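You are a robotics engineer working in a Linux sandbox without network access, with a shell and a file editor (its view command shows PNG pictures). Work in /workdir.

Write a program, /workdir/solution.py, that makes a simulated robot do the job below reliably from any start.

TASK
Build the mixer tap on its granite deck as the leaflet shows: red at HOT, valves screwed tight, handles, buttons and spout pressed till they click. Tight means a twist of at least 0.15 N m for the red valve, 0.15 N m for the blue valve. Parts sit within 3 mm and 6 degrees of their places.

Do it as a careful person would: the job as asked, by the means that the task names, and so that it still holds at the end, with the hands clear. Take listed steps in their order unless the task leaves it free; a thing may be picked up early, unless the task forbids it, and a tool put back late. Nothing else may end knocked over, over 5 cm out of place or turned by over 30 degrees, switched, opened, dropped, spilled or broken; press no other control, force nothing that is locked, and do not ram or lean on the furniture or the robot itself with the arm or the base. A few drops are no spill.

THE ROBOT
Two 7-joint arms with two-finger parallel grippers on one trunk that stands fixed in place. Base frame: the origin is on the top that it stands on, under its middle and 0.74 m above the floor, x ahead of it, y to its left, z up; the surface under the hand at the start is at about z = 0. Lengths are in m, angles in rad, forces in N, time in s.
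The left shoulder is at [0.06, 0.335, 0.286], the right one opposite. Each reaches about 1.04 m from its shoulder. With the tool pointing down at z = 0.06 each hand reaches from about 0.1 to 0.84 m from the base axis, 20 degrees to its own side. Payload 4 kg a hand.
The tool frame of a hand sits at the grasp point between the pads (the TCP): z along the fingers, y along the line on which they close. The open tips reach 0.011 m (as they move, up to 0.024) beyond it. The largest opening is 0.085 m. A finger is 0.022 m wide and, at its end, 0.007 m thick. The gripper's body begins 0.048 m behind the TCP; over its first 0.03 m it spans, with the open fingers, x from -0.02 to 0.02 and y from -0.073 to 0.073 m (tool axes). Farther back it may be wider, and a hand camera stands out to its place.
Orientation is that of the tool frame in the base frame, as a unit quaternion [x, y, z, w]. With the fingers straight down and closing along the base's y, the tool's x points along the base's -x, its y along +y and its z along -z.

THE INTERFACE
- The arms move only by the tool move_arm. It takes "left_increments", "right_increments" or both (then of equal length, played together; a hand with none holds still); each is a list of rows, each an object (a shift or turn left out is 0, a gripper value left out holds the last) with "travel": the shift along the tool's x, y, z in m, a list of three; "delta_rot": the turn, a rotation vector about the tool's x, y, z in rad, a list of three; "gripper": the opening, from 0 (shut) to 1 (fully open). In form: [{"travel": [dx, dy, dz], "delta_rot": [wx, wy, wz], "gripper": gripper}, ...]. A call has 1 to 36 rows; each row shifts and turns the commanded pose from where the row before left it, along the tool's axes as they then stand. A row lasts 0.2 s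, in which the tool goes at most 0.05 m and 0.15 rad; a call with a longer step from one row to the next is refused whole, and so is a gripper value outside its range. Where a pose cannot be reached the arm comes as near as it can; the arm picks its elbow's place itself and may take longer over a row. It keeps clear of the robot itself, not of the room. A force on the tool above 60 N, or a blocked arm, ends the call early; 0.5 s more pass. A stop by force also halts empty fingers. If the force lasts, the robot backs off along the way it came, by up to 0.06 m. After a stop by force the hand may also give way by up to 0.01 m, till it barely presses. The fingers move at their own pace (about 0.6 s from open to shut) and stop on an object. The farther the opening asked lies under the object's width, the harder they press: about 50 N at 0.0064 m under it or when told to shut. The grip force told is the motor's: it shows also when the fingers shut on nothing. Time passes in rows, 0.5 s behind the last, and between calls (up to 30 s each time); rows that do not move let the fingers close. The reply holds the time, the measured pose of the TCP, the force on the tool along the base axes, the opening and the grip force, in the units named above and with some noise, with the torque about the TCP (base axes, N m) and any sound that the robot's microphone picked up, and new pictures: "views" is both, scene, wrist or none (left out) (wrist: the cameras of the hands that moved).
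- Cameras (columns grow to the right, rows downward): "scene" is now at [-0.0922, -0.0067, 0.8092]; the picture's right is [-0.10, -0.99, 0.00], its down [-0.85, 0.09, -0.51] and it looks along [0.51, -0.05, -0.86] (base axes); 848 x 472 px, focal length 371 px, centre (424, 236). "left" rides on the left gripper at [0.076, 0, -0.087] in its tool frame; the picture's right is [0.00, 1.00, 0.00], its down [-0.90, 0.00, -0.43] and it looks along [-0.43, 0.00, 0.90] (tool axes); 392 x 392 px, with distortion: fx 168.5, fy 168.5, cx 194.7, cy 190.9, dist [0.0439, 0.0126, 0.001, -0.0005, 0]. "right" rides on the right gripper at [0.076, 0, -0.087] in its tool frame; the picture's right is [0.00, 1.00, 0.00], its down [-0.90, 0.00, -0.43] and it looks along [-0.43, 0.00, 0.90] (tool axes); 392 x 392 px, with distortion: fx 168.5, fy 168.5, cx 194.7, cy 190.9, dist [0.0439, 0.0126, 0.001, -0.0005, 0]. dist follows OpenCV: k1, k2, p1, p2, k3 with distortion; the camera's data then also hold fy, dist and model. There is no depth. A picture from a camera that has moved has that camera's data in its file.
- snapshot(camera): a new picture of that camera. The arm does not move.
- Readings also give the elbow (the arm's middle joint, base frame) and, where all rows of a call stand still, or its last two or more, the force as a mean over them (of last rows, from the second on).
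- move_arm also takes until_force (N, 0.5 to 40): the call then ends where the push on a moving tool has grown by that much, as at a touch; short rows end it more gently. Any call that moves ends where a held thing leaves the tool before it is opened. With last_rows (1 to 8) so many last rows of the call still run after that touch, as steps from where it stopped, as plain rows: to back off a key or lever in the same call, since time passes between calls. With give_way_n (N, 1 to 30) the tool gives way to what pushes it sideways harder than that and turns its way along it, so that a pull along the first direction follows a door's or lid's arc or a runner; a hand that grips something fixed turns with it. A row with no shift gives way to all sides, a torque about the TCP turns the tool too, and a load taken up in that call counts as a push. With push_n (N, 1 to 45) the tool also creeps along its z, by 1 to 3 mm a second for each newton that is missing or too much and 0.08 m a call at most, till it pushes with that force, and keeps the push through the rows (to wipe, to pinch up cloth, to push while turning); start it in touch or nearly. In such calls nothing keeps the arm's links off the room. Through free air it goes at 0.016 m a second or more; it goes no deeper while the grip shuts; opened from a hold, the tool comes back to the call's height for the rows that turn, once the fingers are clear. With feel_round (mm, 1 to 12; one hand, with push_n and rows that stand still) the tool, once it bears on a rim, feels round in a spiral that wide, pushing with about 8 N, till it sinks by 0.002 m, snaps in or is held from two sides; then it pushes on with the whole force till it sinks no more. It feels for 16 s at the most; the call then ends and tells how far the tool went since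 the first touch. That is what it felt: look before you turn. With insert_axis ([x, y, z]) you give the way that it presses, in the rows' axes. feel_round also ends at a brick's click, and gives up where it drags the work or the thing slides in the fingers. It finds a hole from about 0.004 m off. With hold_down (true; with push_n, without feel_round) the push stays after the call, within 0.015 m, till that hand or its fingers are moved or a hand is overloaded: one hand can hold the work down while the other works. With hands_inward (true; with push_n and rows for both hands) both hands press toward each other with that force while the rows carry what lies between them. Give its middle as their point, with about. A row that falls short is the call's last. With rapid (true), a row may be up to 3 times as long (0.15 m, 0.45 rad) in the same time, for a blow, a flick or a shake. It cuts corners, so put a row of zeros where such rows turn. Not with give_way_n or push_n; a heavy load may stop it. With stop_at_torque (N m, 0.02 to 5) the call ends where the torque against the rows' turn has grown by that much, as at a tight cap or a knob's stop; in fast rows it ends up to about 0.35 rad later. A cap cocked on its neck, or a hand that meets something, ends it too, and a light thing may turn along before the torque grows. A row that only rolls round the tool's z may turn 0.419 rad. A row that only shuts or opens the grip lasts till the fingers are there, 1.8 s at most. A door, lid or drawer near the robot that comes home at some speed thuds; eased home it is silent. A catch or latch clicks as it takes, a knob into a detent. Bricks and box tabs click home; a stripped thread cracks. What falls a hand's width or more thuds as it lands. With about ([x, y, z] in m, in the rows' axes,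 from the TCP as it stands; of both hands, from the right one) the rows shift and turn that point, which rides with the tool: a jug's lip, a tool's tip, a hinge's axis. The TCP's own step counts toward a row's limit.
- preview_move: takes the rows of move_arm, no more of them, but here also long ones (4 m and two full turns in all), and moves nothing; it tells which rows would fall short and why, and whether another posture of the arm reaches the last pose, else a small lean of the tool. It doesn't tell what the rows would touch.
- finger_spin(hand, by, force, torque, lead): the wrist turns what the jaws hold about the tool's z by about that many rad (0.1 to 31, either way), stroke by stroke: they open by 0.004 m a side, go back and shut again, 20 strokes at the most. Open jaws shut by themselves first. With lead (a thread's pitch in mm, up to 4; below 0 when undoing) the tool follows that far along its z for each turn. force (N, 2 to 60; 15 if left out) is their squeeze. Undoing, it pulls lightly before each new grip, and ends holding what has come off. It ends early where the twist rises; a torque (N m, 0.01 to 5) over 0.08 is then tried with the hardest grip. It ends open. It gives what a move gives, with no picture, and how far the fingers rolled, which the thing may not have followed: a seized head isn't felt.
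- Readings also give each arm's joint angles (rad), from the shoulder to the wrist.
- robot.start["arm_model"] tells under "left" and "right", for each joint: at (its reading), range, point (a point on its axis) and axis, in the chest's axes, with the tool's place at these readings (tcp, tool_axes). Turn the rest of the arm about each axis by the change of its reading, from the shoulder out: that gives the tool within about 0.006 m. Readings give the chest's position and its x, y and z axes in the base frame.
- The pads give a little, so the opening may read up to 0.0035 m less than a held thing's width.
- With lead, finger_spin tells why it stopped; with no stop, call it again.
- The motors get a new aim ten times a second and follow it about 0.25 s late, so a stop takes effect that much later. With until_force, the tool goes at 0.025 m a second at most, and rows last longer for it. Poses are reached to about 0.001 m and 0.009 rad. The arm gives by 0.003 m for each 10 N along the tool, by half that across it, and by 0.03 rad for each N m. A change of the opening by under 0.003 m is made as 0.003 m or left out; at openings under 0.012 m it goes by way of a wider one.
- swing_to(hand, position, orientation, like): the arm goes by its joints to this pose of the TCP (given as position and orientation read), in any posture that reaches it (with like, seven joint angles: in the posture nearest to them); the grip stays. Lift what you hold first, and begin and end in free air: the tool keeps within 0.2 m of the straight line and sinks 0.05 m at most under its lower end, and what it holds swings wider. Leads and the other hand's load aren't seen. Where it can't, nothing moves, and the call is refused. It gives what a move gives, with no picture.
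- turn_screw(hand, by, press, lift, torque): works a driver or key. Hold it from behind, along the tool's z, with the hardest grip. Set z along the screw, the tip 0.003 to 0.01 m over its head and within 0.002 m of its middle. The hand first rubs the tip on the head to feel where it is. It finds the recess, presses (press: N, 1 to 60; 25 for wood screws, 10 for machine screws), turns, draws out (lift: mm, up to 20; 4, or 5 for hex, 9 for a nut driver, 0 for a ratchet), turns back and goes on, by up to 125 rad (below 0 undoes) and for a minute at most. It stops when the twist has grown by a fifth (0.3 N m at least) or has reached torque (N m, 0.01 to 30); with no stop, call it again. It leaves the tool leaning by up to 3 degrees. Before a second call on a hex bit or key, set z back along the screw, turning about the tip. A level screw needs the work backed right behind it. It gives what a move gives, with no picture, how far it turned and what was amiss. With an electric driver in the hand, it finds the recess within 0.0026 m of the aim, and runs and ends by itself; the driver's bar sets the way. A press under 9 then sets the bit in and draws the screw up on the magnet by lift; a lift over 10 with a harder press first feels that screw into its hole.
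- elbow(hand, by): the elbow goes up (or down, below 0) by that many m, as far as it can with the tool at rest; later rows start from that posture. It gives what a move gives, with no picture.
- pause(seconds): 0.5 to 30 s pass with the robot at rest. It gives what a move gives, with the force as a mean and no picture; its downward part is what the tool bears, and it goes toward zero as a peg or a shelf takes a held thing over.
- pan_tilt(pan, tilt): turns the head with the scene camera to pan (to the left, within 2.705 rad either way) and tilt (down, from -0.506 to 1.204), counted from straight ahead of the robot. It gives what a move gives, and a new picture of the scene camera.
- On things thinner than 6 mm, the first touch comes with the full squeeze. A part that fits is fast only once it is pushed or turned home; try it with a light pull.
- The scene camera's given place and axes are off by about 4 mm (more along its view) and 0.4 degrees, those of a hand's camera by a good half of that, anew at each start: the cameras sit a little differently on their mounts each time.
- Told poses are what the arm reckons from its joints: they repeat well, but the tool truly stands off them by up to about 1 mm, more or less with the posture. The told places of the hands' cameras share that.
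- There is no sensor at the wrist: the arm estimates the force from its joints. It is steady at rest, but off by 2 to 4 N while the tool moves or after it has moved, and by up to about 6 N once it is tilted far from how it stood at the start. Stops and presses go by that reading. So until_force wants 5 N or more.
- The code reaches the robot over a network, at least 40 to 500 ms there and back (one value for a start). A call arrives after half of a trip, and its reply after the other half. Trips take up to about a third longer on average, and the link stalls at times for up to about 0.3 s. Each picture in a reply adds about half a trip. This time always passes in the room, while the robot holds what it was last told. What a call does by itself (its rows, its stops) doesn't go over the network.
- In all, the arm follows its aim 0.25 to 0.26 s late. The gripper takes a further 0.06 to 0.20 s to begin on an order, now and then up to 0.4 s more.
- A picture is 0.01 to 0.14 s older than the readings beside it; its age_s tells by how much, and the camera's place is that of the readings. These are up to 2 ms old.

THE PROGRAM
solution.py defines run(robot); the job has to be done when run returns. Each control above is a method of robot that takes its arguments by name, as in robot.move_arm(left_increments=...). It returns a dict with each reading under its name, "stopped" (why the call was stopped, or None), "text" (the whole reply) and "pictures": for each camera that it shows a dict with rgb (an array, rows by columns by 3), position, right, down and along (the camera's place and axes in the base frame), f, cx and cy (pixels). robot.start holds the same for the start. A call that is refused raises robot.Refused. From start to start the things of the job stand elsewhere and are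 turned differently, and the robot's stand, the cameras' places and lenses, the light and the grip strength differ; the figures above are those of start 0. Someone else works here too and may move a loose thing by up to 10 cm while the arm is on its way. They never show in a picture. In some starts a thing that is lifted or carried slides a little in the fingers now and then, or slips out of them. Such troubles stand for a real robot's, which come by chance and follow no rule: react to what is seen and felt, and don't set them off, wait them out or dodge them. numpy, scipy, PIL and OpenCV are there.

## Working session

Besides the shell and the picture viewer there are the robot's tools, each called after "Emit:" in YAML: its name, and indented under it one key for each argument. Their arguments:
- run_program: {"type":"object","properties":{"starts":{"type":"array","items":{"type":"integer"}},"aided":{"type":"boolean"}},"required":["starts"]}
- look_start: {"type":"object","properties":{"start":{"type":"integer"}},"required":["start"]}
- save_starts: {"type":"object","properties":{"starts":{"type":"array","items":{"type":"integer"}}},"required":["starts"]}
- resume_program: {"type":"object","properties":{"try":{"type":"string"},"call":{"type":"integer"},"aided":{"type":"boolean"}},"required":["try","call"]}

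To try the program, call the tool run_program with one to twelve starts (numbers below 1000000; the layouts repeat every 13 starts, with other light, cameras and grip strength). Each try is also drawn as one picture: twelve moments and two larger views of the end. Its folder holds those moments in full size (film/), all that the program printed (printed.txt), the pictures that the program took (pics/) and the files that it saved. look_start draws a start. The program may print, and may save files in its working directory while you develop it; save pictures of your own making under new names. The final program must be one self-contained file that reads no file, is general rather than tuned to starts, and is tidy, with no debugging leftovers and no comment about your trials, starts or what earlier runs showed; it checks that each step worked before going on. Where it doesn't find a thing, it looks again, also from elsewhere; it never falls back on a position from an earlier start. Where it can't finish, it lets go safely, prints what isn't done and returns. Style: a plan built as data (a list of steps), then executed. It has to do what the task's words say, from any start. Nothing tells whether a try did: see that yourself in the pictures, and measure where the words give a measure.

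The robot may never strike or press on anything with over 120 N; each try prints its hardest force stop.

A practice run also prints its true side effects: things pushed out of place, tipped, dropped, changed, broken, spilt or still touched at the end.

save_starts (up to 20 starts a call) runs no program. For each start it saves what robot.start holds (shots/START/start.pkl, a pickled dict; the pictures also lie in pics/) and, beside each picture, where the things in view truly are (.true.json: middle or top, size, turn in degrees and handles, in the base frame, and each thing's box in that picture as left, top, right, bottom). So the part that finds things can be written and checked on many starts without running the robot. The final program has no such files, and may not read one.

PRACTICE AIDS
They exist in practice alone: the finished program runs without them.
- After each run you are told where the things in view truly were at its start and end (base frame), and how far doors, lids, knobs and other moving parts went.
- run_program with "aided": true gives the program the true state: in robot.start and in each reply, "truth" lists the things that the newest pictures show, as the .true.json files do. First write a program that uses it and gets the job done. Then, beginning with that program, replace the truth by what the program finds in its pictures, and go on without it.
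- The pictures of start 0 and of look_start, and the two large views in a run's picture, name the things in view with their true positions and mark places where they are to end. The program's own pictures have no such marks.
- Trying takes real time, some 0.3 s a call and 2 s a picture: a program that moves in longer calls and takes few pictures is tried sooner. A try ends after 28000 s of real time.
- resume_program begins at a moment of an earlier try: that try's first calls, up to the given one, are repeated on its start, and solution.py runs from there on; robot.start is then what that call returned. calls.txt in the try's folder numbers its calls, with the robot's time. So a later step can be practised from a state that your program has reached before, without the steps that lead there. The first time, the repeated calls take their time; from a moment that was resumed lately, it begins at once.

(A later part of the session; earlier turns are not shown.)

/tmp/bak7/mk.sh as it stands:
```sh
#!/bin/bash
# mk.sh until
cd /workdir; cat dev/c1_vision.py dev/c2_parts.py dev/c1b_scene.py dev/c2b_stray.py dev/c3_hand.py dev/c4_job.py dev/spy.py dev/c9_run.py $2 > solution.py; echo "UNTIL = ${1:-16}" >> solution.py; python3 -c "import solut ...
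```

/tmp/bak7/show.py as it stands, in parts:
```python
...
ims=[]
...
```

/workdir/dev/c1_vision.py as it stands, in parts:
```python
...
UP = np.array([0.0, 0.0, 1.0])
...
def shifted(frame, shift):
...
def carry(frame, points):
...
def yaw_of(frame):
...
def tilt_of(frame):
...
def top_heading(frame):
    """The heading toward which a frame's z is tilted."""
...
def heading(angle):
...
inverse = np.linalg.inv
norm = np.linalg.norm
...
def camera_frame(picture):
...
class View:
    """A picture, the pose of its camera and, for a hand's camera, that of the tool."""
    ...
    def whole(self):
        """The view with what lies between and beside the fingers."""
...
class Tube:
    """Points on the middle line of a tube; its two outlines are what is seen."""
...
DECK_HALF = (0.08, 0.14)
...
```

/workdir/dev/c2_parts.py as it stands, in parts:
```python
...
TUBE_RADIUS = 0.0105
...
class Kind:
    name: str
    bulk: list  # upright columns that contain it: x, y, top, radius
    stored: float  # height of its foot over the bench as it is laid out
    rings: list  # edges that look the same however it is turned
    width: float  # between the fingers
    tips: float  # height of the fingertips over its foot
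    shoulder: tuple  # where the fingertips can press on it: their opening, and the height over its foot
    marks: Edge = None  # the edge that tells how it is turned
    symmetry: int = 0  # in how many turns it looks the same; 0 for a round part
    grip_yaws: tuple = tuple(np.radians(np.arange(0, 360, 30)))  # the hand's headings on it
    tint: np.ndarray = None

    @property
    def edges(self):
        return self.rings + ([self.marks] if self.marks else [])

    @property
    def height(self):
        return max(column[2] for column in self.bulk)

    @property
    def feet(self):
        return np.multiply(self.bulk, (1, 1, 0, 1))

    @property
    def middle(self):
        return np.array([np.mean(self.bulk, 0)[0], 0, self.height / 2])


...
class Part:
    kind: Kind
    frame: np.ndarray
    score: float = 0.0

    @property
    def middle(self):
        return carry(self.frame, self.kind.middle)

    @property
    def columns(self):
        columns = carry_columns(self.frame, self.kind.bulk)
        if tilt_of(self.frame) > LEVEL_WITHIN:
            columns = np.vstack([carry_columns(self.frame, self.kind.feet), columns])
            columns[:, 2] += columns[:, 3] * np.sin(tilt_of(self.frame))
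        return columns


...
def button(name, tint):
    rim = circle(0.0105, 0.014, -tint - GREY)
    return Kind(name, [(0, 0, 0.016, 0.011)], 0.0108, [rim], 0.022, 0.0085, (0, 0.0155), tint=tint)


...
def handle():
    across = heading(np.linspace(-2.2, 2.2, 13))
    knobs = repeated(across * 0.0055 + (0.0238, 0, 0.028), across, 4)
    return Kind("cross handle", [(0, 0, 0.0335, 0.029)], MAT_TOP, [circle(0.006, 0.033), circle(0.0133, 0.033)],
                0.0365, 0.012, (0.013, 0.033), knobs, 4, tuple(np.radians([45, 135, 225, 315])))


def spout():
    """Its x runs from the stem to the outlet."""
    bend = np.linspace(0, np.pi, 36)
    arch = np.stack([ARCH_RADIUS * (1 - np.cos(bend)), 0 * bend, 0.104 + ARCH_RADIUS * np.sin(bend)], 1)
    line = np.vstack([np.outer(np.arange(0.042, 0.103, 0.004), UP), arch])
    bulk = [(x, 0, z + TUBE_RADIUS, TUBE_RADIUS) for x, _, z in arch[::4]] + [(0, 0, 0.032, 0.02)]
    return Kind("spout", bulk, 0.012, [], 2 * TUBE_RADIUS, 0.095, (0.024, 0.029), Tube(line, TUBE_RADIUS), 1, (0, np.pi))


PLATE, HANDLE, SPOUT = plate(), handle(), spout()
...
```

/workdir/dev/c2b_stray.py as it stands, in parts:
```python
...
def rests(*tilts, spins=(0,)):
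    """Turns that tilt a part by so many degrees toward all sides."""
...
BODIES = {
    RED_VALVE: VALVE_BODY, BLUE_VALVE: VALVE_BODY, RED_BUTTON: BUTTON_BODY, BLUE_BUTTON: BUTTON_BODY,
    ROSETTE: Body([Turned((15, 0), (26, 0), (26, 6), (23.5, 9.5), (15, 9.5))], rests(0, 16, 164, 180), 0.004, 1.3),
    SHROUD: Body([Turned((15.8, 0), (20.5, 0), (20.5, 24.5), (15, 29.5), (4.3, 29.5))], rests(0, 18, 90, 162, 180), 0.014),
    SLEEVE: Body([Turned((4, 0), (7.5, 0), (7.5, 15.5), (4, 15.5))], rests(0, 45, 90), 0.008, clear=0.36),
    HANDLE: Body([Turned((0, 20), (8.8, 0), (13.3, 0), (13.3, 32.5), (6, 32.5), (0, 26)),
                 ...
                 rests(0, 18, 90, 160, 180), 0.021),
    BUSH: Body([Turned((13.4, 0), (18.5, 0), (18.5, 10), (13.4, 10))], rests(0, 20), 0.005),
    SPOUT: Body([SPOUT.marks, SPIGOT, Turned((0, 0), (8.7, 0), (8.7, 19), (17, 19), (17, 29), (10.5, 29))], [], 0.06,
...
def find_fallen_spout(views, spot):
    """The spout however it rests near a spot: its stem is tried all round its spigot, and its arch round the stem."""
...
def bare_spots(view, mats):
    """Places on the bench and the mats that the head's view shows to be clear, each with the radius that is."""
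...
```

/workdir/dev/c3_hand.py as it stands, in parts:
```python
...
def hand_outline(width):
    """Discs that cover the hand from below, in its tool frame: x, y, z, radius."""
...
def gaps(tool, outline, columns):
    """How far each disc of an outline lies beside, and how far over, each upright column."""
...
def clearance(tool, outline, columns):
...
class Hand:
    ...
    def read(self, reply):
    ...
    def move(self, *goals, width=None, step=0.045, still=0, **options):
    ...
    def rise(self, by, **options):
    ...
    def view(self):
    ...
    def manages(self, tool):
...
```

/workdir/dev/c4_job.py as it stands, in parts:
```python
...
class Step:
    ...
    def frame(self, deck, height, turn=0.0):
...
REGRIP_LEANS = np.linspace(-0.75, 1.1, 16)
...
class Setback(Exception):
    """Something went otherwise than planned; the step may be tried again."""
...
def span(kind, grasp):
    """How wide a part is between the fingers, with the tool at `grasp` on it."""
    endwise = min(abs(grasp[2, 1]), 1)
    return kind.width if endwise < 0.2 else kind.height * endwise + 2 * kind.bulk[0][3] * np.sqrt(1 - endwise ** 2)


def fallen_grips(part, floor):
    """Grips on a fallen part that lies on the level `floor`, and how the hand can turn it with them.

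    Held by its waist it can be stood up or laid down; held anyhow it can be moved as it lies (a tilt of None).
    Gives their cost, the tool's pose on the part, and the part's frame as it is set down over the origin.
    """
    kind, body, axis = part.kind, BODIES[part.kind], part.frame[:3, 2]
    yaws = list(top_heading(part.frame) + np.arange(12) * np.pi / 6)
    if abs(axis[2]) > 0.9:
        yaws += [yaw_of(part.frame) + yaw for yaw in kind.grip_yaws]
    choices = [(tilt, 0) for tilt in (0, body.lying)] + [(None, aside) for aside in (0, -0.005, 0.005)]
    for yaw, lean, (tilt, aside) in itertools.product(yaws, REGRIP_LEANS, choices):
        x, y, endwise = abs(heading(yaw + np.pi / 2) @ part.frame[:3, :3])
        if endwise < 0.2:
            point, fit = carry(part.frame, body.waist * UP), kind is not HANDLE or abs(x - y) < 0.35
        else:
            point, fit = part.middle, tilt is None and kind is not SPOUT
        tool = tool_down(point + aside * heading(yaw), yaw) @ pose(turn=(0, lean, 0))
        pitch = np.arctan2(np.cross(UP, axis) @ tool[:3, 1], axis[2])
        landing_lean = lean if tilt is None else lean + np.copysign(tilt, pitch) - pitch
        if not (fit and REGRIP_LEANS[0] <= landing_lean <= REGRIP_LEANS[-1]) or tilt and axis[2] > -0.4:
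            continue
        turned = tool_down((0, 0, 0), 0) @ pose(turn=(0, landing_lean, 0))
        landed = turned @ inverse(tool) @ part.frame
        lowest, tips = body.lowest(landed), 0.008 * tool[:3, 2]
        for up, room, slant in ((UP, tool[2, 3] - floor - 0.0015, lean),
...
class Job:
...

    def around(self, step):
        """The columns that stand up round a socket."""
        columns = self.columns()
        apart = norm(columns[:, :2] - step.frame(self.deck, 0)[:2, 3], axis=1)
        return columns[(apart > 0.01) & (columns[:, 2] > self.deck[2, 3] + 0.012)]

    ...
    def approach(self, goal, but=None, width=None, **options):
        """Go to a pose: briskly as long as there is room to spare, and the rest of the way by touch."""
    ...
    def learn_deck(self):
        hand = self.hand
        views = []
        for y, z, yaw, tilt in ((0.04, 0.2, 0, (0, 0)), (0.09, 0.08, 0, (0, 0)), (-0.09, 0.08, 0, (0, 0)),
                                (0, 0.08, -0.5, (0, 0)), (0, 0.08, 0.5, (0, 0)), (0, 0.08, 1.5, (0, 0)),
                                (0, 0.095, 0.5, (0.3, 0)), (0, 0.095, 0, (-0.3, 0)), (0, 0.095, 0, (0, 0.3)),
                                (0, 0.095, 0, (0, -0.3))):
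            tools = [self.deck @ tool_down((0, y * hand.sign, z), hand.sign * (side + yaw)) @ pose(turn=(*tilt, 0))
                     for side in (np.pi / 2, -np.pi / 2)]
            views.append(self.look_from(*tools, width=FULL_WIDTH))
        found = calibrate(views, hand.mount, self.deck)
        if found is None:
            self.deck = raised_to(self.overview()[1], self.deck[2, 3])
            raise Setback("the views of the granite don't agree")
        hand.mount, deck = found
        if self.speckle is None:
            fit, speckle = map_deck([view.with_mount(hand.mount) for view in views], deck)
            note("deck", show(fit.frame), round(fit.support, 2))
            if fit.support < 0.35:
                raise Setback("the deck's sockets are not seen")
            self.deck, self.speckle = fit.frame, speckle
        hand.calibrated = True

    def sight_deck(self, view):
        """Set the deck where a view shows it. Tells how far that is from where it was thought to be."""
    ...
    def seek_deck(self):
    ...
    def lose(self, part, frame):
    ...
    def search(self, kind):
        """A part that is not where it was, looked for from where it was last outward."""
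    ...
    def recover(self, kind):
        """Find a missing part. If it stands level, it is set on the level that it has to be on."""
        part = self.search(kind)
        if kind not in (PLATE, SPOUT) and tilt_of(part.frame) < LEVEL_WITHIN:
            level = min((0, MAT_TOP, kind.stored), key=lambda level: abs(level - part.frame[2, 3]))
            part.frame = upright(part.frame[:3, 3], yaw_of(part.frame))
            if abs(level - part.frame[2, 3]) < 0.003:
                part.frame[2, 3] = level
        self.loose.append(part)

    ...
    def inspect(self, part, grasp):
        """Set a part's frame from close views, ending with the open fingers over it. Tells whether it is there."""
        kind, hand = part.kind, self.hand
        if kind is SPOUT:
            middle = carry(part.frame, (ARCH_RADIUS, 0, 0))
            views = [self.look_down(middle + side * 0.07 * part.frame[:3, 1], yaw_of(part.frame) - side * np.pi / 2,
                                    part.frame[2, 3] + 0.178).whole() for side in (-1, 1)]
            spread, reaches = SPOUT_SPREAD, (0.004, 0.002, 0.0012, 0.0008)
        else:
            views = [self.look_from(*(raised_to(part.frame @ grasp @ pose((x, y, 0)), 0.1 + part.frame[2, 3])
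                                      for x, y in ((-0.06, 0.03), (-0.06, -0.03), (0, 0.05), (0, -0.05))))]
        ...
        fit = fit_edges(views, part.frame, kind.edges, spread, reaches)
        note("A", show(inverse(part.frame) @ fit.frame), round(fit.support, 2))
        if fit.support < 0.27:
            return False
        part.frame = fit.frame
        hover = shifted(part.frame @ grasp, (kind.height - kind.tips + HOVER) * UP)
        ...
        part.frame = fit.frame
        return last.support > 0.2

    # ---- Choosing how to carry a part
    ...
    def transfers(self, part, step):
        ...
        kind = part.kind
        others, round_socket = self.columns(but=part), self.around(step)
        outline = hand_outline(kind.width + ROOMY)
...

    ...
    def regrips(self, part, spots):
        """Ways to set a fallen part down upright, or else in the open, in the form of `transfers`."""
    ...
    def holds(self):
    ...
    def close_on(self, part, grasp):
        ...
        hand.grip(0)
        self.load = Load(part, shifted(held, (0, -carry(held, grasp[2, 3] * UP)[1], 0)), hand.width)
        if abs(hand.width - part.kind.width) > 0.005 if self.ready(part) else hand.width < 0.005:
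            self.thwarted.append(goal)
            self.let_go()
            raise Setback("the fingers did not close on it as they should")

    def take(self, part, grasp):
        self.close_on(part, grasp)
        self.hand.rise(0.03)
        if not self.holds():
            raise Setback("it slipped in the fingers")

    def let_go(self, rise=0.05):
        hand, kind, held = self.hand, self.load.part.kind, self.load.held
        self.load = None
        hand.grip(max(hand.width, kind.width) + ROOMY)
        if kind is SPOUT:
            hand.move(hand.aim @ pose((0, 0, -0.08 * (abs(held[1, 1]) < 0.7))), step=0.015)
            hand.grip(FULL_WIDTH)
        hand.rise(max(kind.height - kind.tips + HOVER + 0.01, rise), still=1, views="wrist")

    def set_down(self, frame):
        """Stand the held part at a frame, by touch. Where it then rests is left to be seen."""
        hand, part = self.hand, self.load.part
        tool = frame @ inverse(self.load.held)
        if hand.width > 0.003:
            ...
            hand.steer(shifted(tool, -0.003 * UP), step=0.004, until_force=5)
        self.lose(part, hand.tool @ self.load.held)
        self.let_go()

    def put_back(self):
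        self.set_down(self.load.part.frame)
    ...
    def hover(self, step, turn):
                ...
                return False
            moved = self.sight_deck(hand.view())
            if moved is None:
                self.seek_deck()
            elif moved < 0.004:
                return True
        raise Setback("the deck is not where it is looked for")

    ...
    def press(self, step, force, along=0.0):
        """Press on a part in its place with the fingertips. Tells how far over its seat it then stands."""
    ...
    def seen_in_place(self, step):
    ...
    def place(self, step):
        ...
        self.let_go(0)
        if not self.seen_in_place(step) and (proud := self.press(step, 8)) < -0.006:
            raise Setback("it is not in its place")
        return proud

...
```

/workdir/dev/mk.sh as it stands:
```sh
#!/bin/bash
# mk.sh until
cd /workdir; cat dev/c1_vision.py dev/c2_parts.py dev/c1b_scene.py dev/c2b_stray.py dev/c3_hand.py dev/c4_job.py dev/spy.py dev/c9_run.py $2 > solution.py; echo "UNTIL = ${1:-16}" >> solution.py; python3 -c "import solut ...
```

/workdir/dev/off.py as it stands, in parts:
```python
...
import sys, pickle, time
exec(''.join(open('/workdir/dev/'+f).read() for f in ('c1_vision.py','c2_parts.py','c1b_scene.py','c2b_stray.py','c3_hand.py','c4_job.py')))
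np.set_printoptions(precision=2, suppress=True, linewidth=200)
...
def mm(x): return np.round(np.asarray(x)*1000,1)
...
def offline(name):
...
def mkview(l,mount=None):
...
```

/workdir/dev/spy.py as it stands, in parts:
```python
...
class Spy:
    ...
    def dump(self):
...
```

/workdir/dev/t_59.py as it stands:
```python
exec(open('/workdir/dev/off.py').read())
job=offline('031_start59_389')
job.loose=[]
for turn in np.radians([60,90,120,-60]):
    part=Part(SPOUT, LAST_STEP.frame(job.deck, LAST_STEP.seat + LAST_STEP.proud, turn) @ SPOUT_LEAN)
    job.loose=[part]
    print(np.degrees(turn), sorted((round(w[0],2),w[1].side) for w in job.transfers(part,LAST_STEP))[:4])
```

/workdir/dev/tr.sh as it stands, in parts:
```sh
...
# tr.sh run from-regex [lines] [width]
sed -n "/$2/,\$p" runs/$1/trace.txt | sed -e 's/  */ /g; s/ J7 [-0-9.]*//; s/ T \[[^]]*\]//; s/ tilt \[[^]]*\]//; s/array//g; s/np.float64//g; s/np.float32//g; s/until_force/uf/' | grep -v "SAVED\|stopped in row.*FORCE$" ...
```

View /workdir/v/s59a.png

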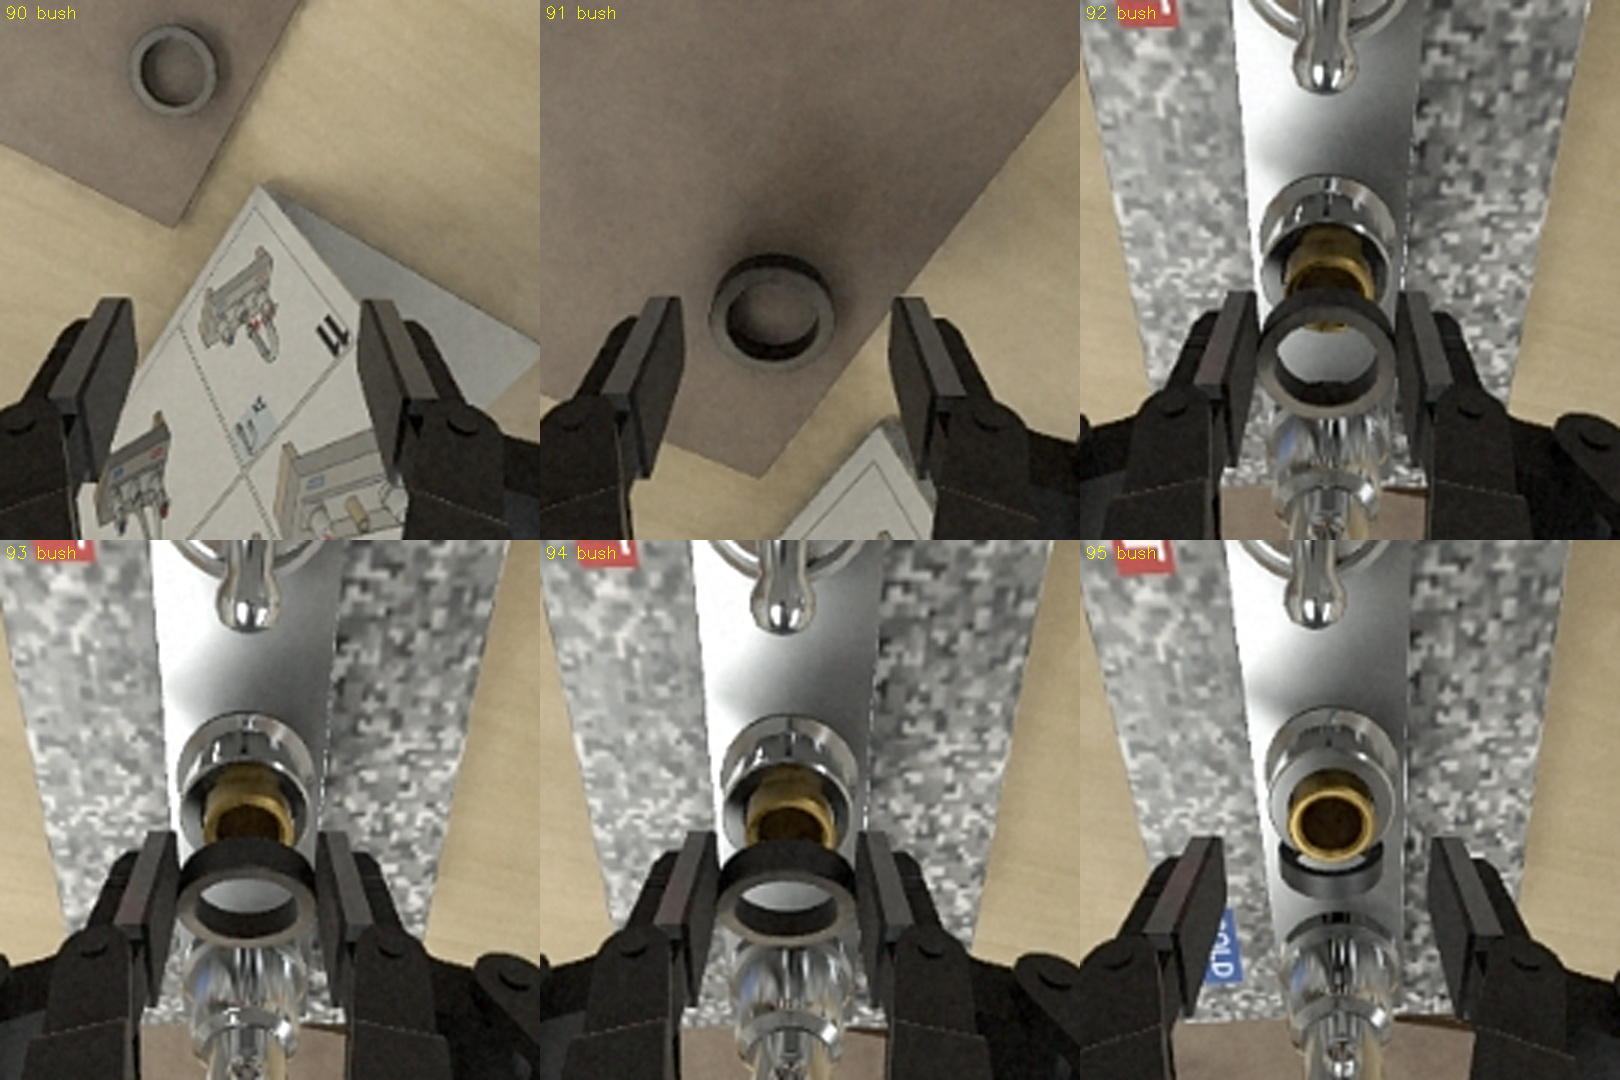

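```bash
cd /workdir; cat > dev/st1.py <<'EOF'
import re,glob,collections,numpy as np,sys
D=collections.defaultdict(list)
for f in sorted(glob.glob('runs/0[2-9]*/trace.txt')):
    if int(f[5:8])<int(sys.argv[1]): continue
    kind=None;A=B=None
    for l in open(f):
        if l.startswith('====='): kind=l[6:].split(' (')[0].split()[-1]
        if l.startswith('A '): A=float(l.split()[-1]); dA=np.linalg.norm([float(x) for x in re.findall(r'-?\d+\.?\d*',l.split('r[')[0])][:2])
        if l.startswith('B '): B=float(l.split(' AB')[0].split()[-1]); AB=float(l.split()[-1])
        if l.startswith('truth TRUE') and A is not None:
            e=[float(x) for x in re.findall(r'-?\d+\.?\d*',l.split(']')[0])]
            D[kind].append((np.hypot(*e[:2]),A,B,AB,dA,f[5:-10]))
        if l.startswith('seen'): D[kind+' seen'].append(float(l.split()[-1]))
for k,v in D.items():
    if 'seen' in k: continue
    a=np.array([x[:5] for x in v]); s=np.array(D[k+' seen'])
    print(k,len(v),'err',np.percentile(a[:,0],[50,90,100]).round(1),'A',np.percentile(a[:,1],[0,10,50]).round(2),'B',np.percentile(a[:,2],[0,10,50]).round(2),'dA',np.percentile(a[:,4],[50,90,100]).round(1),'seen',np.percentile(s,[0,10,50]).round(2))
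    for x in v:
        if x[0]>2.5: print('    ',np.round(x[:5],2),x[5])
EOF
python3 dev/st1.py 20; grep "^found" runs/031_start59/trace.txt | sed 's/np.float64//g' | grep -o "('bush[^)]*)"; grep -h "^found" runs/02[4-9]*/trace.txt runs/03*/trace.txt | grep -o "('bush[^)]*)" | awk '{print $NF}' | tr -d ')' | sort | tr '\n' ' '
```

```text
plate 44 err [0.5 1.1 1.6] A [0.62 0.71 0.81] B [0.49 0.64 0.83] dA [0.7 1.1 1.7] seen [0.23 0.27 0.4 ]
valve 83 err [0.6 1.1 2. ] A [0.52 0.69 0.77] B [0.52 0.54 0.67] dA [0.7 1.4 2.4] seen [0.   0.5  0.65]
rosette 80 err [ 0.5  1.1 30.5] A [0.69 0.83 0.9 ] B [0.36 0.79 0.89] dA [0.6 1.1 1.8] seen [0.22 0.46 0.55]
     [30.51  0.84  0.36  0.61  0.14] 031_start53
shroud 72 err [ 0.6  1.2 29.8] A [0.57 0.75 0.89] B [0.43 0.67 0.8 ] dA [0.6 1.3 2.3] seen [0.28 0.54 0.64]
     [29.77  0.84  0.43  0.64  0.61] 023_start5
sleeve 72 err [0.5 1.3 1.9] A [0.75 0.89 0.96] B [0.64 0.74 0.81] dA [0.6 1.2 2.5] seen [0.   0.41 0.57]
handle 69 err [0.9 1.3 2.1] A [0.39 0.46 0.58] B [0.43 0.52 0.59] dA [1.3 2.1 2.8] seen [0.   0.38 0.51]
button 62 err [1.5 2.3 3.4] A [0.4  0.48 0.54] B [0.33 0.48 0.58] dA [1.8 2.9 3.7] seen [0.   0.25 0.4 ]
     [3.41 0.62 0.54 0.44 2.5 ] 024_start13
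     [2.69 0.5  0.52 0.44 1.  ] 024_start21
     [2.73 0.5  0.33 0.42 0.36] 028_start39
     [2.76 0.54 0.52 0.42 0.71] 031_start57
     [2.9  0.5  0.6  0.4  3.51] 031_start57
     [3.04 0.56 0.62 0.53 1.36] 031_start57
collar 31 err [ 0.6  1.6 61.1] A [0.31 0.7  0.8 ] B [0.31 0.58 0.67] dA [0.9 1.7 4.3] seen [0.36 0.4  0.47]
     [61.11  0.31  0.31  0.34  1.71] 027_start28
     [13.05  0.33  0.39  0.35  4.31] 031_start53
bush 28 err [0.8 1.8 9.4] A [0.29 0.5  0.69] B [0.34 0.66 0.78] dA [0.9 2.2 3.8] seen [0.34 0.43 0.57]
     [9.42 0.29 0.34 0.29 3.83] 031_start59
spout 11 err [0.7 2.  2.5] A [0.48 0.48 0.61] B [0.45 0.47 0.52] dA [0.4 3.9 4. ] seen [0.   0.   0.38]
     [2.51 0.48 0.48 0.44 3.9 ] 031_start55
('bush', [339.0, -202.0], 0.74)
0.7 0.7 0.71 0.71 0.71 0.72 0.72 0.72 0.72 0.73 0.73 0.73 0.74 0.74 0.74 0.75 0.75 0.75 0.75 0.76 0.76 0.76 0.76 0.76 0.78 0.79 
```

```bash
cd /workdir; cat > dev/t_57.py <<'EOF'
exec(open('/workdir/dev/off.py').read())
import collections
ims=[]
for st,idx,head,spot in (('031_start57_396',(114,115,116,117),118,(.447,.298,0)),('031_start60_386',(178,179,180,181),182,(.407,.002,0))):
    job=offline(st); job.loose=[]; L=pickle.load(open(f'runs/{st[:11]}/log.pkl','rb'))
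    hand=next(h for h in job.hands if h.side==L[idx[0]]['cam'])
    V=[mkview(L[i],hand.mount).whole() for i in idx]
    part=find_fallen_spout(V,np.array(spot)); print(st,part.score,mm(part.middle),'foot',mm(part.frame[:3,3]),'deck',mm(job.deck[:3,3]),np.degrees(yaw_of(job.deck)))
    hv=View(L[head]['pic'],camera_frame(L[head]['pic'])); spots=bare_spots(hv,job.mats)
    pickle.dump((part.frame,spots),open(f'/tmp/{st}.pkl','wb'))
    others=job.columns()
    G=list(fallen_grips(part,0.0)); print(len(G),'grips')
    for cost,grasp,landed in sorted(G,key=lambda g:-clearance(part.frame@g[1],hand_outline(.033),others))[:6]:
        T=part.frame@grasp; b,o=gaps(T,hand_outline(.033),others); m=np.maximum(b,o); i,j=np.unravel_index(m.argmin(),m.shape)
        print('  ',round(cost,1),'lean',round(T[2,0],2),'room',mm(m.min()),'disc',i,'col',j,mm(others[j]),[ (h.manages(T),h.manages(shifted(T,.05*UP))) for h in job.hands])
    W=[w for w in job.regrips(part,spots) if w[0]<np.inf]; print(len(W),'ways')
    im=np.uint8(V[0].rgb[...,::-1]).copy(); ims.append(cv2.resize(im,None,fx=1.5,fy=1.5)); ims.append(cv2.resize(np.uint8(V[2].rgb[...,::-1]),None,fx=1.5,fy=1.5))
cv2.imwrite('v/s57a.png',np.hstack([i[:400,70:520] for i in ims]))
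EOF
python3 dev/t_57.py
```

```text
031_start57_396 0.5981944157527044 [443.3 295.2  22.2] foot [357.2 278.1  20.2] deck [474.1 101.9  73.4] 7.077301495104757
100 grips
   9.3 lean -0.59 room -15.8 disc 12 col 6 [399.8 213.6  73.4  26. ] [(np.False_, np.False_), (np.True_, np.True_)]
   9.2 lean 0.57 room -16.4 disc 5 col 6 [399.8 213.6  73.4  26. ] [(np.False_, np.False_), (np.True_, np.True_)]
   9.1 lean 0.67 room -19.1 disc 19 col 81 [173.1 306.9 209.   28. ] [(np.False_, np.False_), (np.True_, np.True_)]
   9.0 lean -0.48 room -19.3 disc 12 col 6 [399.8 213.6  73.4  26. ] [(np.False_, np.False_), (np.True_, np.True_)]
   9.0 lean 0.46 room -19.9 disc 5 col 6 [399.8 213.6  73.4  26. ] [(np.False_, np.False_), (np.True_, np.True_)]
   8.8 lean -0.59 room -20.3 disc 12 col 6 [399.8 213.6  73.4  26. ] [(np.False_, np.False_), (np.True_, np.True_)]
0 ways
031_start60_386 0.5176232044513409 [407.3   1.8  14.7] foot [396.   88.7  19.9] deck [486.6 -25.   73.5] -4.874715293528405
100 grips
   8.8 lean 0.35 room -16.0 disc 5 col 3 [426.8 -19.9  73.5  26. ] [(np.True_, np.True_), (np.True_, np.True_)]
   8.5 lean -0.48 room -16.1 disc 12 col 4 [430.2  19.9  73.5  26. ] [(np.True_, np.True_), (np.False_, np.False_)]
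   8.8 lean -0.37 room -16.4 disc 12 col 3 [426.8 -19.9  73.5  26. ] [(np.True_, np.True_), (np.False_, np.False_)]
   8.5 lean 0.46 room -16.7 disc 5 col 4 [430.2  19.9  73.5  26. ] [(np.True_, np.True_), (np.True_, np.True_)]
   9.0 lean 0.46 room -18.5 disc 5 col 3 [426.8 -19.9  73.5  26. ] [(np.True_, np.True_), (np.True_, np.True_)]
   9.0 lean -0.48 room -18.8 disc 12 col 3 [426.8 -19.9  73.5  26. ] [(np.True_, np.True_), (np.False_, np.False_)]
0 ways
```

View /workdir/v/s57a.png

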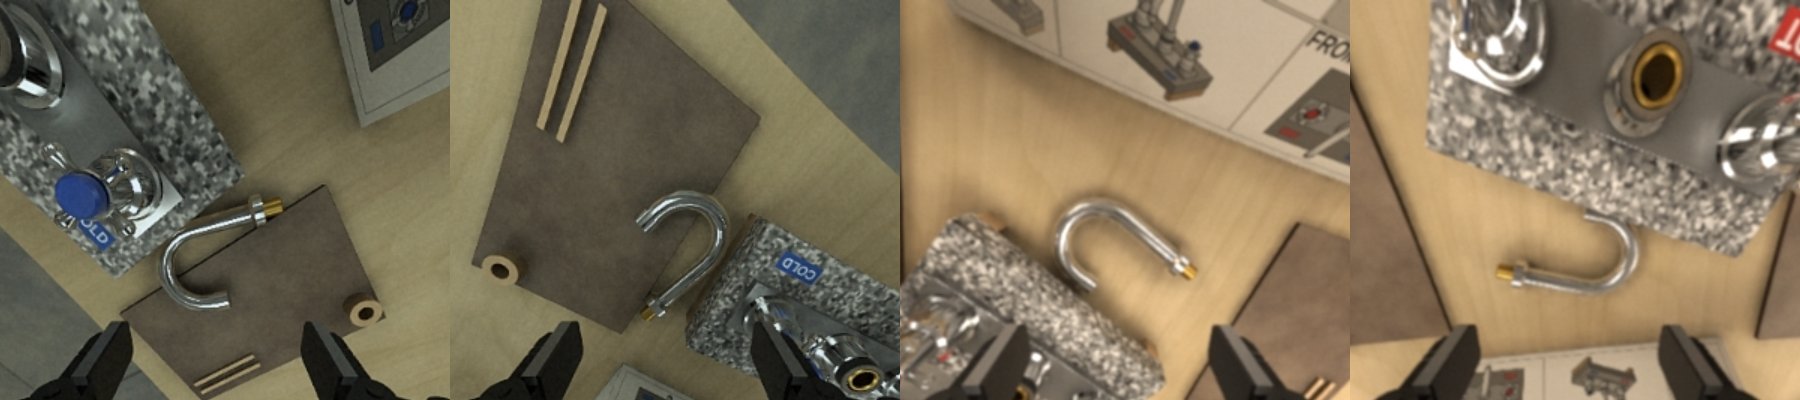

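```bash
cd /workdir; python3 - <<'EOF'
import re,glob,numpy as np
for f in sorted(glob.glob('runs/0[1-9]*/trace.txt')):
    step=None;prev=''
    for l in open(f):
        if l.startswith('====='): step=l[6:].strip()
        if l.startswith('deck [') and step:
            v=[float(x) for x in re.findall(r'-?\d+\.?\d*',l)]
            if np.hypot(*v[:2])>4 or abs(v[5])>30: print(f[5:-10],step,v[:2],v[5],'|',prev[:60])
        if l.startswith('deck score') and step: print(f[5:-10],step,'overview')
        if re.match(r'\d+ ',l): prev=l
EOF
python3 dev/show.py runs/031_start60/log.pkl v/s60a.png 152,153,156,160,164,167,169,170 0,0,392,392 1.1 4;  grep -n "pic15[0-9]\|pic16[0-9]" runs/031_start60/trace.txt | cut -c1-75 | head -30
```

```text
012_start0 bell shroud hot [441.9, -140.5] 606.3 | 96 252.7 L 6   [ 439.5 -135.7  170.5] yaw 124.7 tilt [-171.3
676:530 1213.0 L 1   [479.4 -17.5 205.8] yaw 136.5 tilt [ 502.5 -473.1] F [
677:532 1216.3 L 10   [430.9  26.2 240.5] yaw 136.9 tilt [ 0. -0.] F [2.0, 
681:535 1222.6 L 1   [478.5 -18.2 205.7] yaw 136.8 tilt [ 508.5 -473. ] F [
682:537 1225.8 L 10   [431.2  26.7 240.3] yaw 136.7 tilt [2.6 1.1] F [1.2, 
686:540 1232.9 L 1   [478.1 -17.2 206.6] yaw 136.5 tilt [ 506.6 -475.9] F [
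687:542 1236.2 L 10   [431.2  27.4 240.1] yaw 136.8 tilt [ 0. -0.] F [2.2, 
698:550 1255.1 L 7   [419.6 208.8 193.8] yaw -127.5 tilt [-411.1 -538.9] F 
699:552 1260.3 L 21  [85.0] [514.6 190.7 218.6] yaw 85.1 tilt [-7.   1.7] F
700:554 1262.4 L 5  [85.0] [410.4 269.6 219. ] yaw 85.2 tilt [ 5.4 -5.9] F 
701:556 1264.3 L 4  [85.0] [354.7 194.8 220. ] yaw 85.2 tilt [-2.8  0.1] F 
702:558 1272.8 L 9  [85.0] [329.8  99.5 210.3] yaw 26.9 tilt [-1.9 -0.5] F 
703:560 1276.1 L 11  [85.0] [351.4  88.7 210. ] yaw 101.7 tilt [2.8 0.3] F 
704:562 1279.4 L 11  [85.0] [368.  110.1 209.7] yaw -178.2 tilt [-1.9 -4. ]
705:564 1282.7 L 11  [85.0] [352.4 128.2 210.7] yaw -103.9 tilt [ 1.2 -1.6]
707:566 1299.6 L 29  [85.0] [402.8 138.7 210.2] yaw 38.0 tilt [ 2.5 -1.2] F
708:568 1302.8 L 11  [85.0] [426.2 131.8 210. ] yaw 112.4 tilt [-5.  -3.9] 
709:570 1306.3 L 12  [85.0] [438.3 154.9 210.6] yaw -166.9 tilt [ 2.2 -1.8]
710:572 1309.6 L 11  [85.0] [419.5 170.1 210.6] yaw -92.9 tilt [4.3 1.3] F 
714:575 1327.8 R pan_tilt {'pan': 0.0, 'tilt': 0.95}  [ 420.6 -539.8  399.4
723:583 1346.0 L 1   [437.8  55.4 232.4] yaw 161.3 tilt [118.7 -78.1] F [1.
```

View /workdir/v/s60a.png

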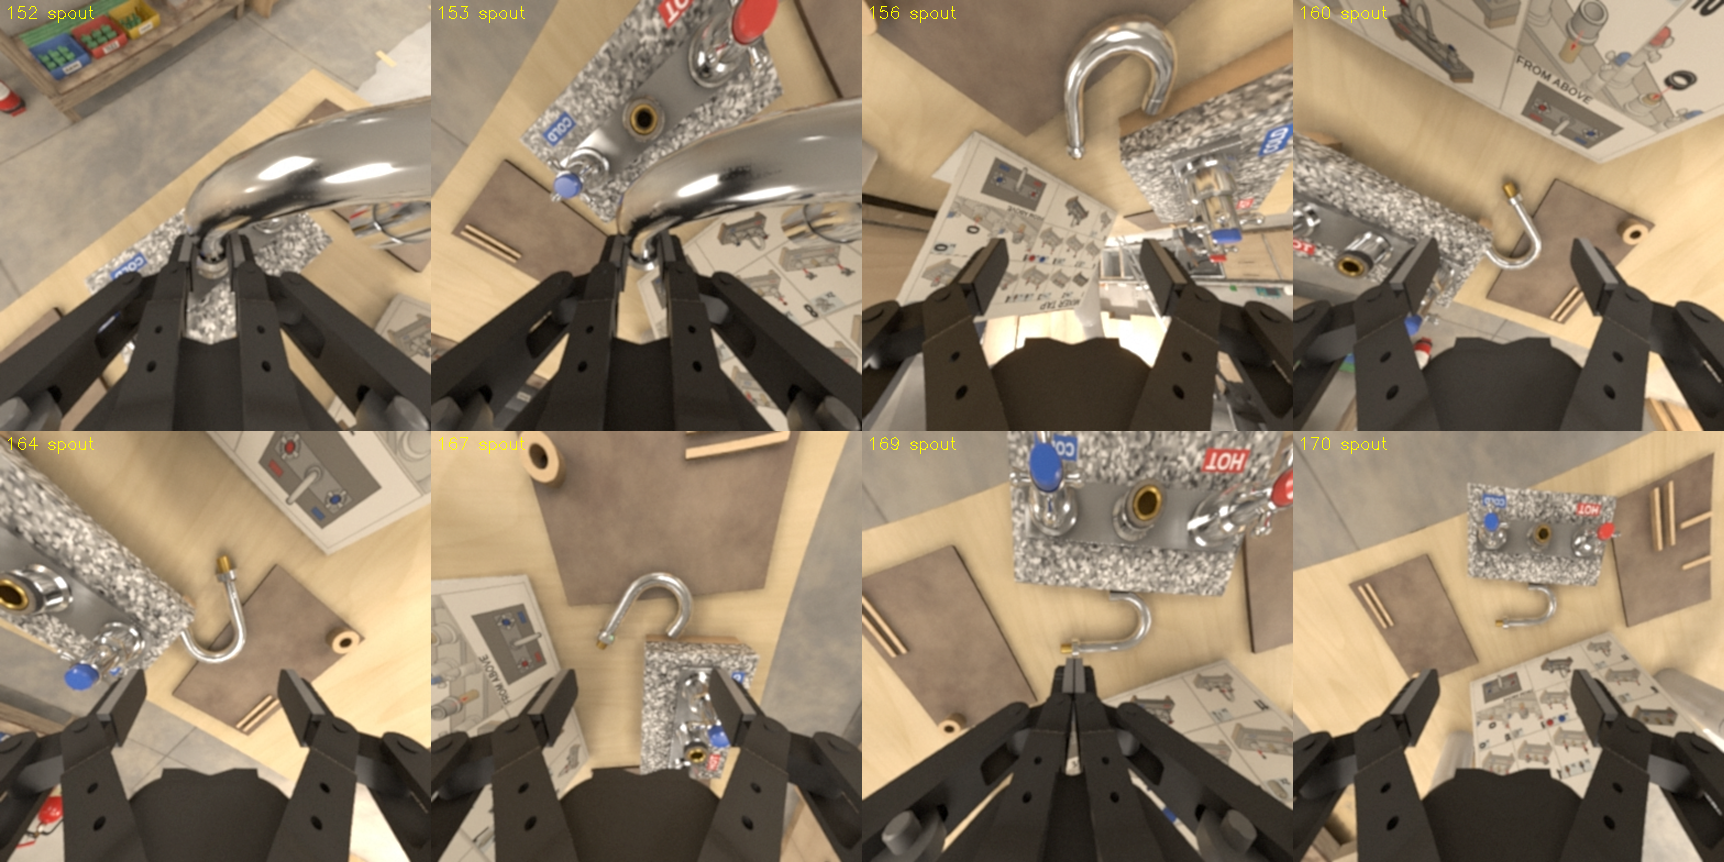

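```bash
cd /workdir; cat > dev/sub.py <<'EOF'
def sub(f,a,b,n=1):
    f='/workdir/dev/'+f
    s=open(f).read(); assert s.count(a)>=1,(f,a); assert n!=1 or s.count(a)==1,(f,a,s.count(a)); open(f,'w').write(s.replace(a,b))
EOF
python3 - <<'EOF'
exec(open('dev/sub.py').read())
f='c4_job.py'
# 1 hover
sub(f,'''            moved = self.sight_deck(hand.view())
            if moved is None:
                self.seek_deck()
            elif moved < 0.004:
                return True
''','''            moved = 0 if confirmed else self.sight_deck(hand.view())
            if moved is None:
                self.seek_deck()
                confirmed = True
            elif moved < 0.004:
                return True
''')
sub(f,'''        hand = self.hand
        for _ in range(4):
            self.approach(self.holding_at''','''        hand, confirmed = self.hand, False
        for _ in range(4):
            self.approach(self.holding_at''')
# 2 around
sub(f,'''    def around(self, step):
        """The columns that stand up round a socket."""
        columns = self.columns()''','''    def around(self, step, but=None):
        """The columns that stand up round a socket."""
        columns = self.columns(but)''')
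sub(f,'self.columns(but=part), self.around(step)','self.columns(but=part), self.around(step, but=part)')
# 3 inspect
sub(f,'''        if fit.support < 0.27:
            return False
''','''        plain = kind.plain * (0.6 if part.refound else 1)
        if fit.support < plain:
            return False
''')
sub(f,'return last.support > 0.2\n','return last.support > plain\n')
sub(f,'''        part = self.search(kind)
        if kind not in''','''        part = self.search(kind)
        part.refound = True
        if kind not in''')
sub('c2_parts.py','''    tint: np.ndarray = None

    @property
    def edges''','''    tint: np.ndarray = None
    plain: float = 0.46  # the share of its edges that a close view shows at the least

    @property
    def edges''')
sub('c2_parts.py','''    score: float = 0.0
''','''    score: float = 0.0
    refound: bool = False
''')
sub('c2_parts.py','(0, 0.0155), tint=tint)','(0, 0.0155), tint=tint, plain=0.3)')
sub('c2_parts.py','tuple(np.radians([45, 135, 225, 315])))','tuple(np.radians([45, 135, 225, 315])), plain=0.33)')
sub('c2_parts.py','''    return Kind("spout", bulk, 0.012, [], 2 * TUBE_RADIUS, 0.095, (0.024, 0.029), Tube(line, TUBE_RADIUS), 1, (0, np.pi))''',
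'''    return Kind("spout", bulk, 0.012, [], 2 * TUBE_RADIUS, 0.095, (0.024, 0.029), Tube(line, TUBE_RADIUS), 1, (0, np.pi),
                plain=0.33)''')
# 4 touch check
sub(f,'''        if not self.seen_in_place(step) and (proud := self.press(step, 8)) < -0.006:
            raise''','''        if not self.seen_in_place(step) or step.finish == "lay":
            proud = self.press(step, 8)
        if proud < -0.006:
            raise''')
# 5 let_go
sub(f,'''        hand, kind, held = self.hand, self.load.part.kind, self.load.held
        self.load = None
''','''        hand, kind, held = self.hand, self.load.part.kind, self.load.held
        self.lose(self.load.part, hand.tool @ held)
        self.load = None
''')
sub(f,'''        hand, part = self.hand, self.load.part
        tool = frame @ inverse(self.load.held)''','''        hand, tool = self.hand, frame @ inverse(self.load.held)''')
sub(f,'''        self.lose(part, hand.tool @ self.load.held)
        self.let_go()

    def put_back''','''        self.let_go()

    def put_back''')
# 6 rests
sub('c2b_stray.py','rests(0, 16, 164, 180), 0.004, 1.3)','rests(0, 16, 70, 110, 164, 180), 0.004, 1.3)')
sub('c2b_stray.py','rests(0, 20), 0.005)','rests(0, 20, 65, 90), 0.005)')
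# 7 sites
sub(f,'''    return kind.width if endwise < 0.2 else kind.height * endwise + 2 * kind.bulk[0][3] * np.sqrt(1 - endwise ** 2)
''','''    if endwise < 0.2 or kind is SPOUT:
        return kind.width
    return kind.height * endwise + 2 * kind.bulk[0][3] * np.sqrt(1 - endwise ** 2)
''')
sub(f,'''def fallen_grips(part, floor):''','''def grip_points(part):
    """Where, and with which heading, a fallen part can be gripped, and whether that is by its waist."""
    kind, frame = part.kind, part.frame
    if kind is SPOUT:
        line = carry(frame, kind.marks.points)
        sites = [(carry(frame, BODIES[kind].waist * UP), frame[:3, 2])] + list(zip(line, np.gradient(line, axis=0)))[14::6]
        for index, (point, (x, y, _)) in enumerate(sites):
            yield from ((point, np.arctan2(y, x) + turn, index == 0) for turn in (0, np.pi))
        return
    yaws = list(top_heading(frame) + np.arange(12) * np.pi / 6)
    if abs(frame[2, 2]) > 0.9:
        yaws += [yaw_of(frame) + yaw for yaw in kind.grip_yaws]
    for yaw in yaws:
        x, y, endwise = abs(heading(yaw + np.pi / 2) @ frame[:3, :3])
        if endwise >= 0.2:
            yield part.middle, yaw, False
        elif kind is not HANDLE or abs(x - y) < 0.35:
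            yield carry(frame, BODIES[kind].waist * UP), yaw, True


def fallen_grips(part, floor):''')
sub(f,'''    yaws = list(top_heading(part.frame) + np.arange(12) * np.pi / 6)
    if abs(axis[2]) > 0.9:
        yaws += [yaw_of(part.frame) + yaw for yaw in kind.grip_yaws]
    choices = [(tilt, 0) for tilt in (0, body.lying)] + [(None, aside) for aside in (0, -0.005, 0.005)]
    for yaw, lean, (tilt, aside) in itertools.product(yaws, REGRIP_LEANS, choices):
        x, y, endwise = abs(heading(yaw + np.pi / 2) @ part.frame[:3, :3])
        if endwise < 0.2:
            point, fit = carry(part.frame, body.waist * UP), kind is not HANDLE or abs(x - y) < 0.35
        else:
            point, fit = part.middle, tilt is None and kind is not SPOUT
''','''    choices = [(tilt, 0) for tilt in (0, body.lying)] + [(None, aside) for aside in (0, -0.005, 0.005)]
    for (point, yaw, by_waist), lean, (tilt, aside) in itertools.product(grip_points(part), REGRIP_LEANS, choices):
        x, y, endwise = abs(heading(yaw + np.pi / 2) @ part.frame[:3, :3])
        fit = by_waist or tilt is None
''')
sub(f,'''shifted(held, (0, -carry(held, grasp[2, 3] * UP)[1], 0))''','''shifted(held, (0, -carry(held, grasp[:3, 3])[1], 0))''')
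sub(f,'''    def take(self, part, grasp):
        self.close_on(part, grasp)
        self.hand.rise(0.03)
        if not self.holds():
            raise Setback("it slipped in the fingers")
''','''    def take(self, part, grasp):
        self.close_on(part, grasp)
        if part.refound and part.middle[2] < self.deck[2, 3]:
            self.draw_out(part)
        self.hand.rise(0.03)
        if not self.holds():
            raise Setback("it slipped in the fingers")

    def draw_out(self, part):
        """Draw a part sideways till none of it is under the deck, where it would catch as it is lifted."""
        points = np.vstack([part.kind.marks.points, (0, 0, 0)]) if part.kind is SPOUT else part.kind.feet[:, :3]
        points = carry(inverse(self.deck) @ part.frame, points)[:, :2]
        half = np.add(DECK_HALF, part.kind.bulk[0][3] + 0.008)
        if (abs(points) < half).all(1).any():
            ways = [(half[axis] - (sign * points[abs(points[:, 1 - axis]) < half[1 - axis], axis]).min()) * sign * self.deck[:3, axis]
                    for axis in (0, 1) for sign in (-1, 1)]
            self.hand.move(shifted(self.hand.aim, min(ways, key=norm) + 0.012 * UP), step=0.005, until_force=15)
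''')
EOF
cat > dev/t_57b.py <<'EOF'
exec(open('/workdir/dev/off.py').read())
for st in ('031_start57_396','031_start60_386'):
    job=offline(st); job.loose=[]; frame,spots=pickle.load(open(f'/tmp/{st}.pkl','rb')); part=Part(SPOUT,frame)
    t=time.time(); W=sorted((w for w in job.regrips(part,spots) if w[0]<np.inf),key=lambda w:w[0]); print(len(W),'ways',time.time()-t)
    for c,h,g,f in W[:3]: print(round(c,1),h.side,mm(g[:3,3]),'lean',round((frame@g)[2,0],2),'to',mm(carry(f,SPOUT.middle)),round(np.degrees(tilt_of(f))),'room',mm(clearance(frame@g,hand_outline(.033),job.columns())))
EOF
python3 dev/t_57b.py; python3 dev/t_59.py
```

```text
1622 ways 4.248286485671997
11.2 left [ 93.5  16.7 106.9] lean -0.01 to [423.  591.   21.1] 94 room 25.3
11.2 left [ 93.6  16.4 104.8] lean 0.11 to [423.  591.   21.1] 94 room 28.9
11.2 left [ 93.3  16.8 109. ] lean -0.13 to [423.  591.   21.1] 94 room 22.4
130 ways 1.5915439128875732
15.3 left [  3.9  16.8 127.9] lean 0.67 to [489.  483.   13.5] 94 room -0.0
15.5 left [  3.9  16.8 127.9] lean 0.67 to [429.  483.   13.5] 94 room -0.0
15.6 left [  3.9  16.8 127.9] lean 0.67 to [429.  483.   13.5] 94 room -0.0
59.99999999999999 [(np.float64(0.76), 'left'), (np.float64(0.78), 'right'), (np.float64(1.05), 'left'), (np.float64(1.1), 'left')]
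90.0 [(np.float64(0.53), 'right'), (np.float64(0.86), 'right'), (np.float64(0.97), 'left'), (np.float64(1.05), 'left')]
119.99999999999999 [(np.float64(0.66), 'right'), (np.float64(0.97), 'right'), (np.float64(0.99), 'left'), (np.float64(1.0), 'right')]
-59.99999999999999 [(np.float64(0.46), 'left'), (np.float64(0.67), 'right'), (np.float64(0.78), 'left'), (np.float64(0.79), 'left')]
```

```bash
cd /workdir; cat > /tmp/x7b.py <<'EOF'
CHANCE = {'valve': 0.15, 'shroud': 0.1, 'sleeve': 0.1, 'handle': 0.15, 'button': 0.25, 'collar': 0.15, 'rosette': 0.1, 'bush': 0.2, 'plate': 0.2, 'spout': 0.7}
EOF
cat dev/x7.py /tmp/x7b.py > dev/x7s.py; dev/mk.sh 16 dev/x7s.py
```

```text
(no output)
```

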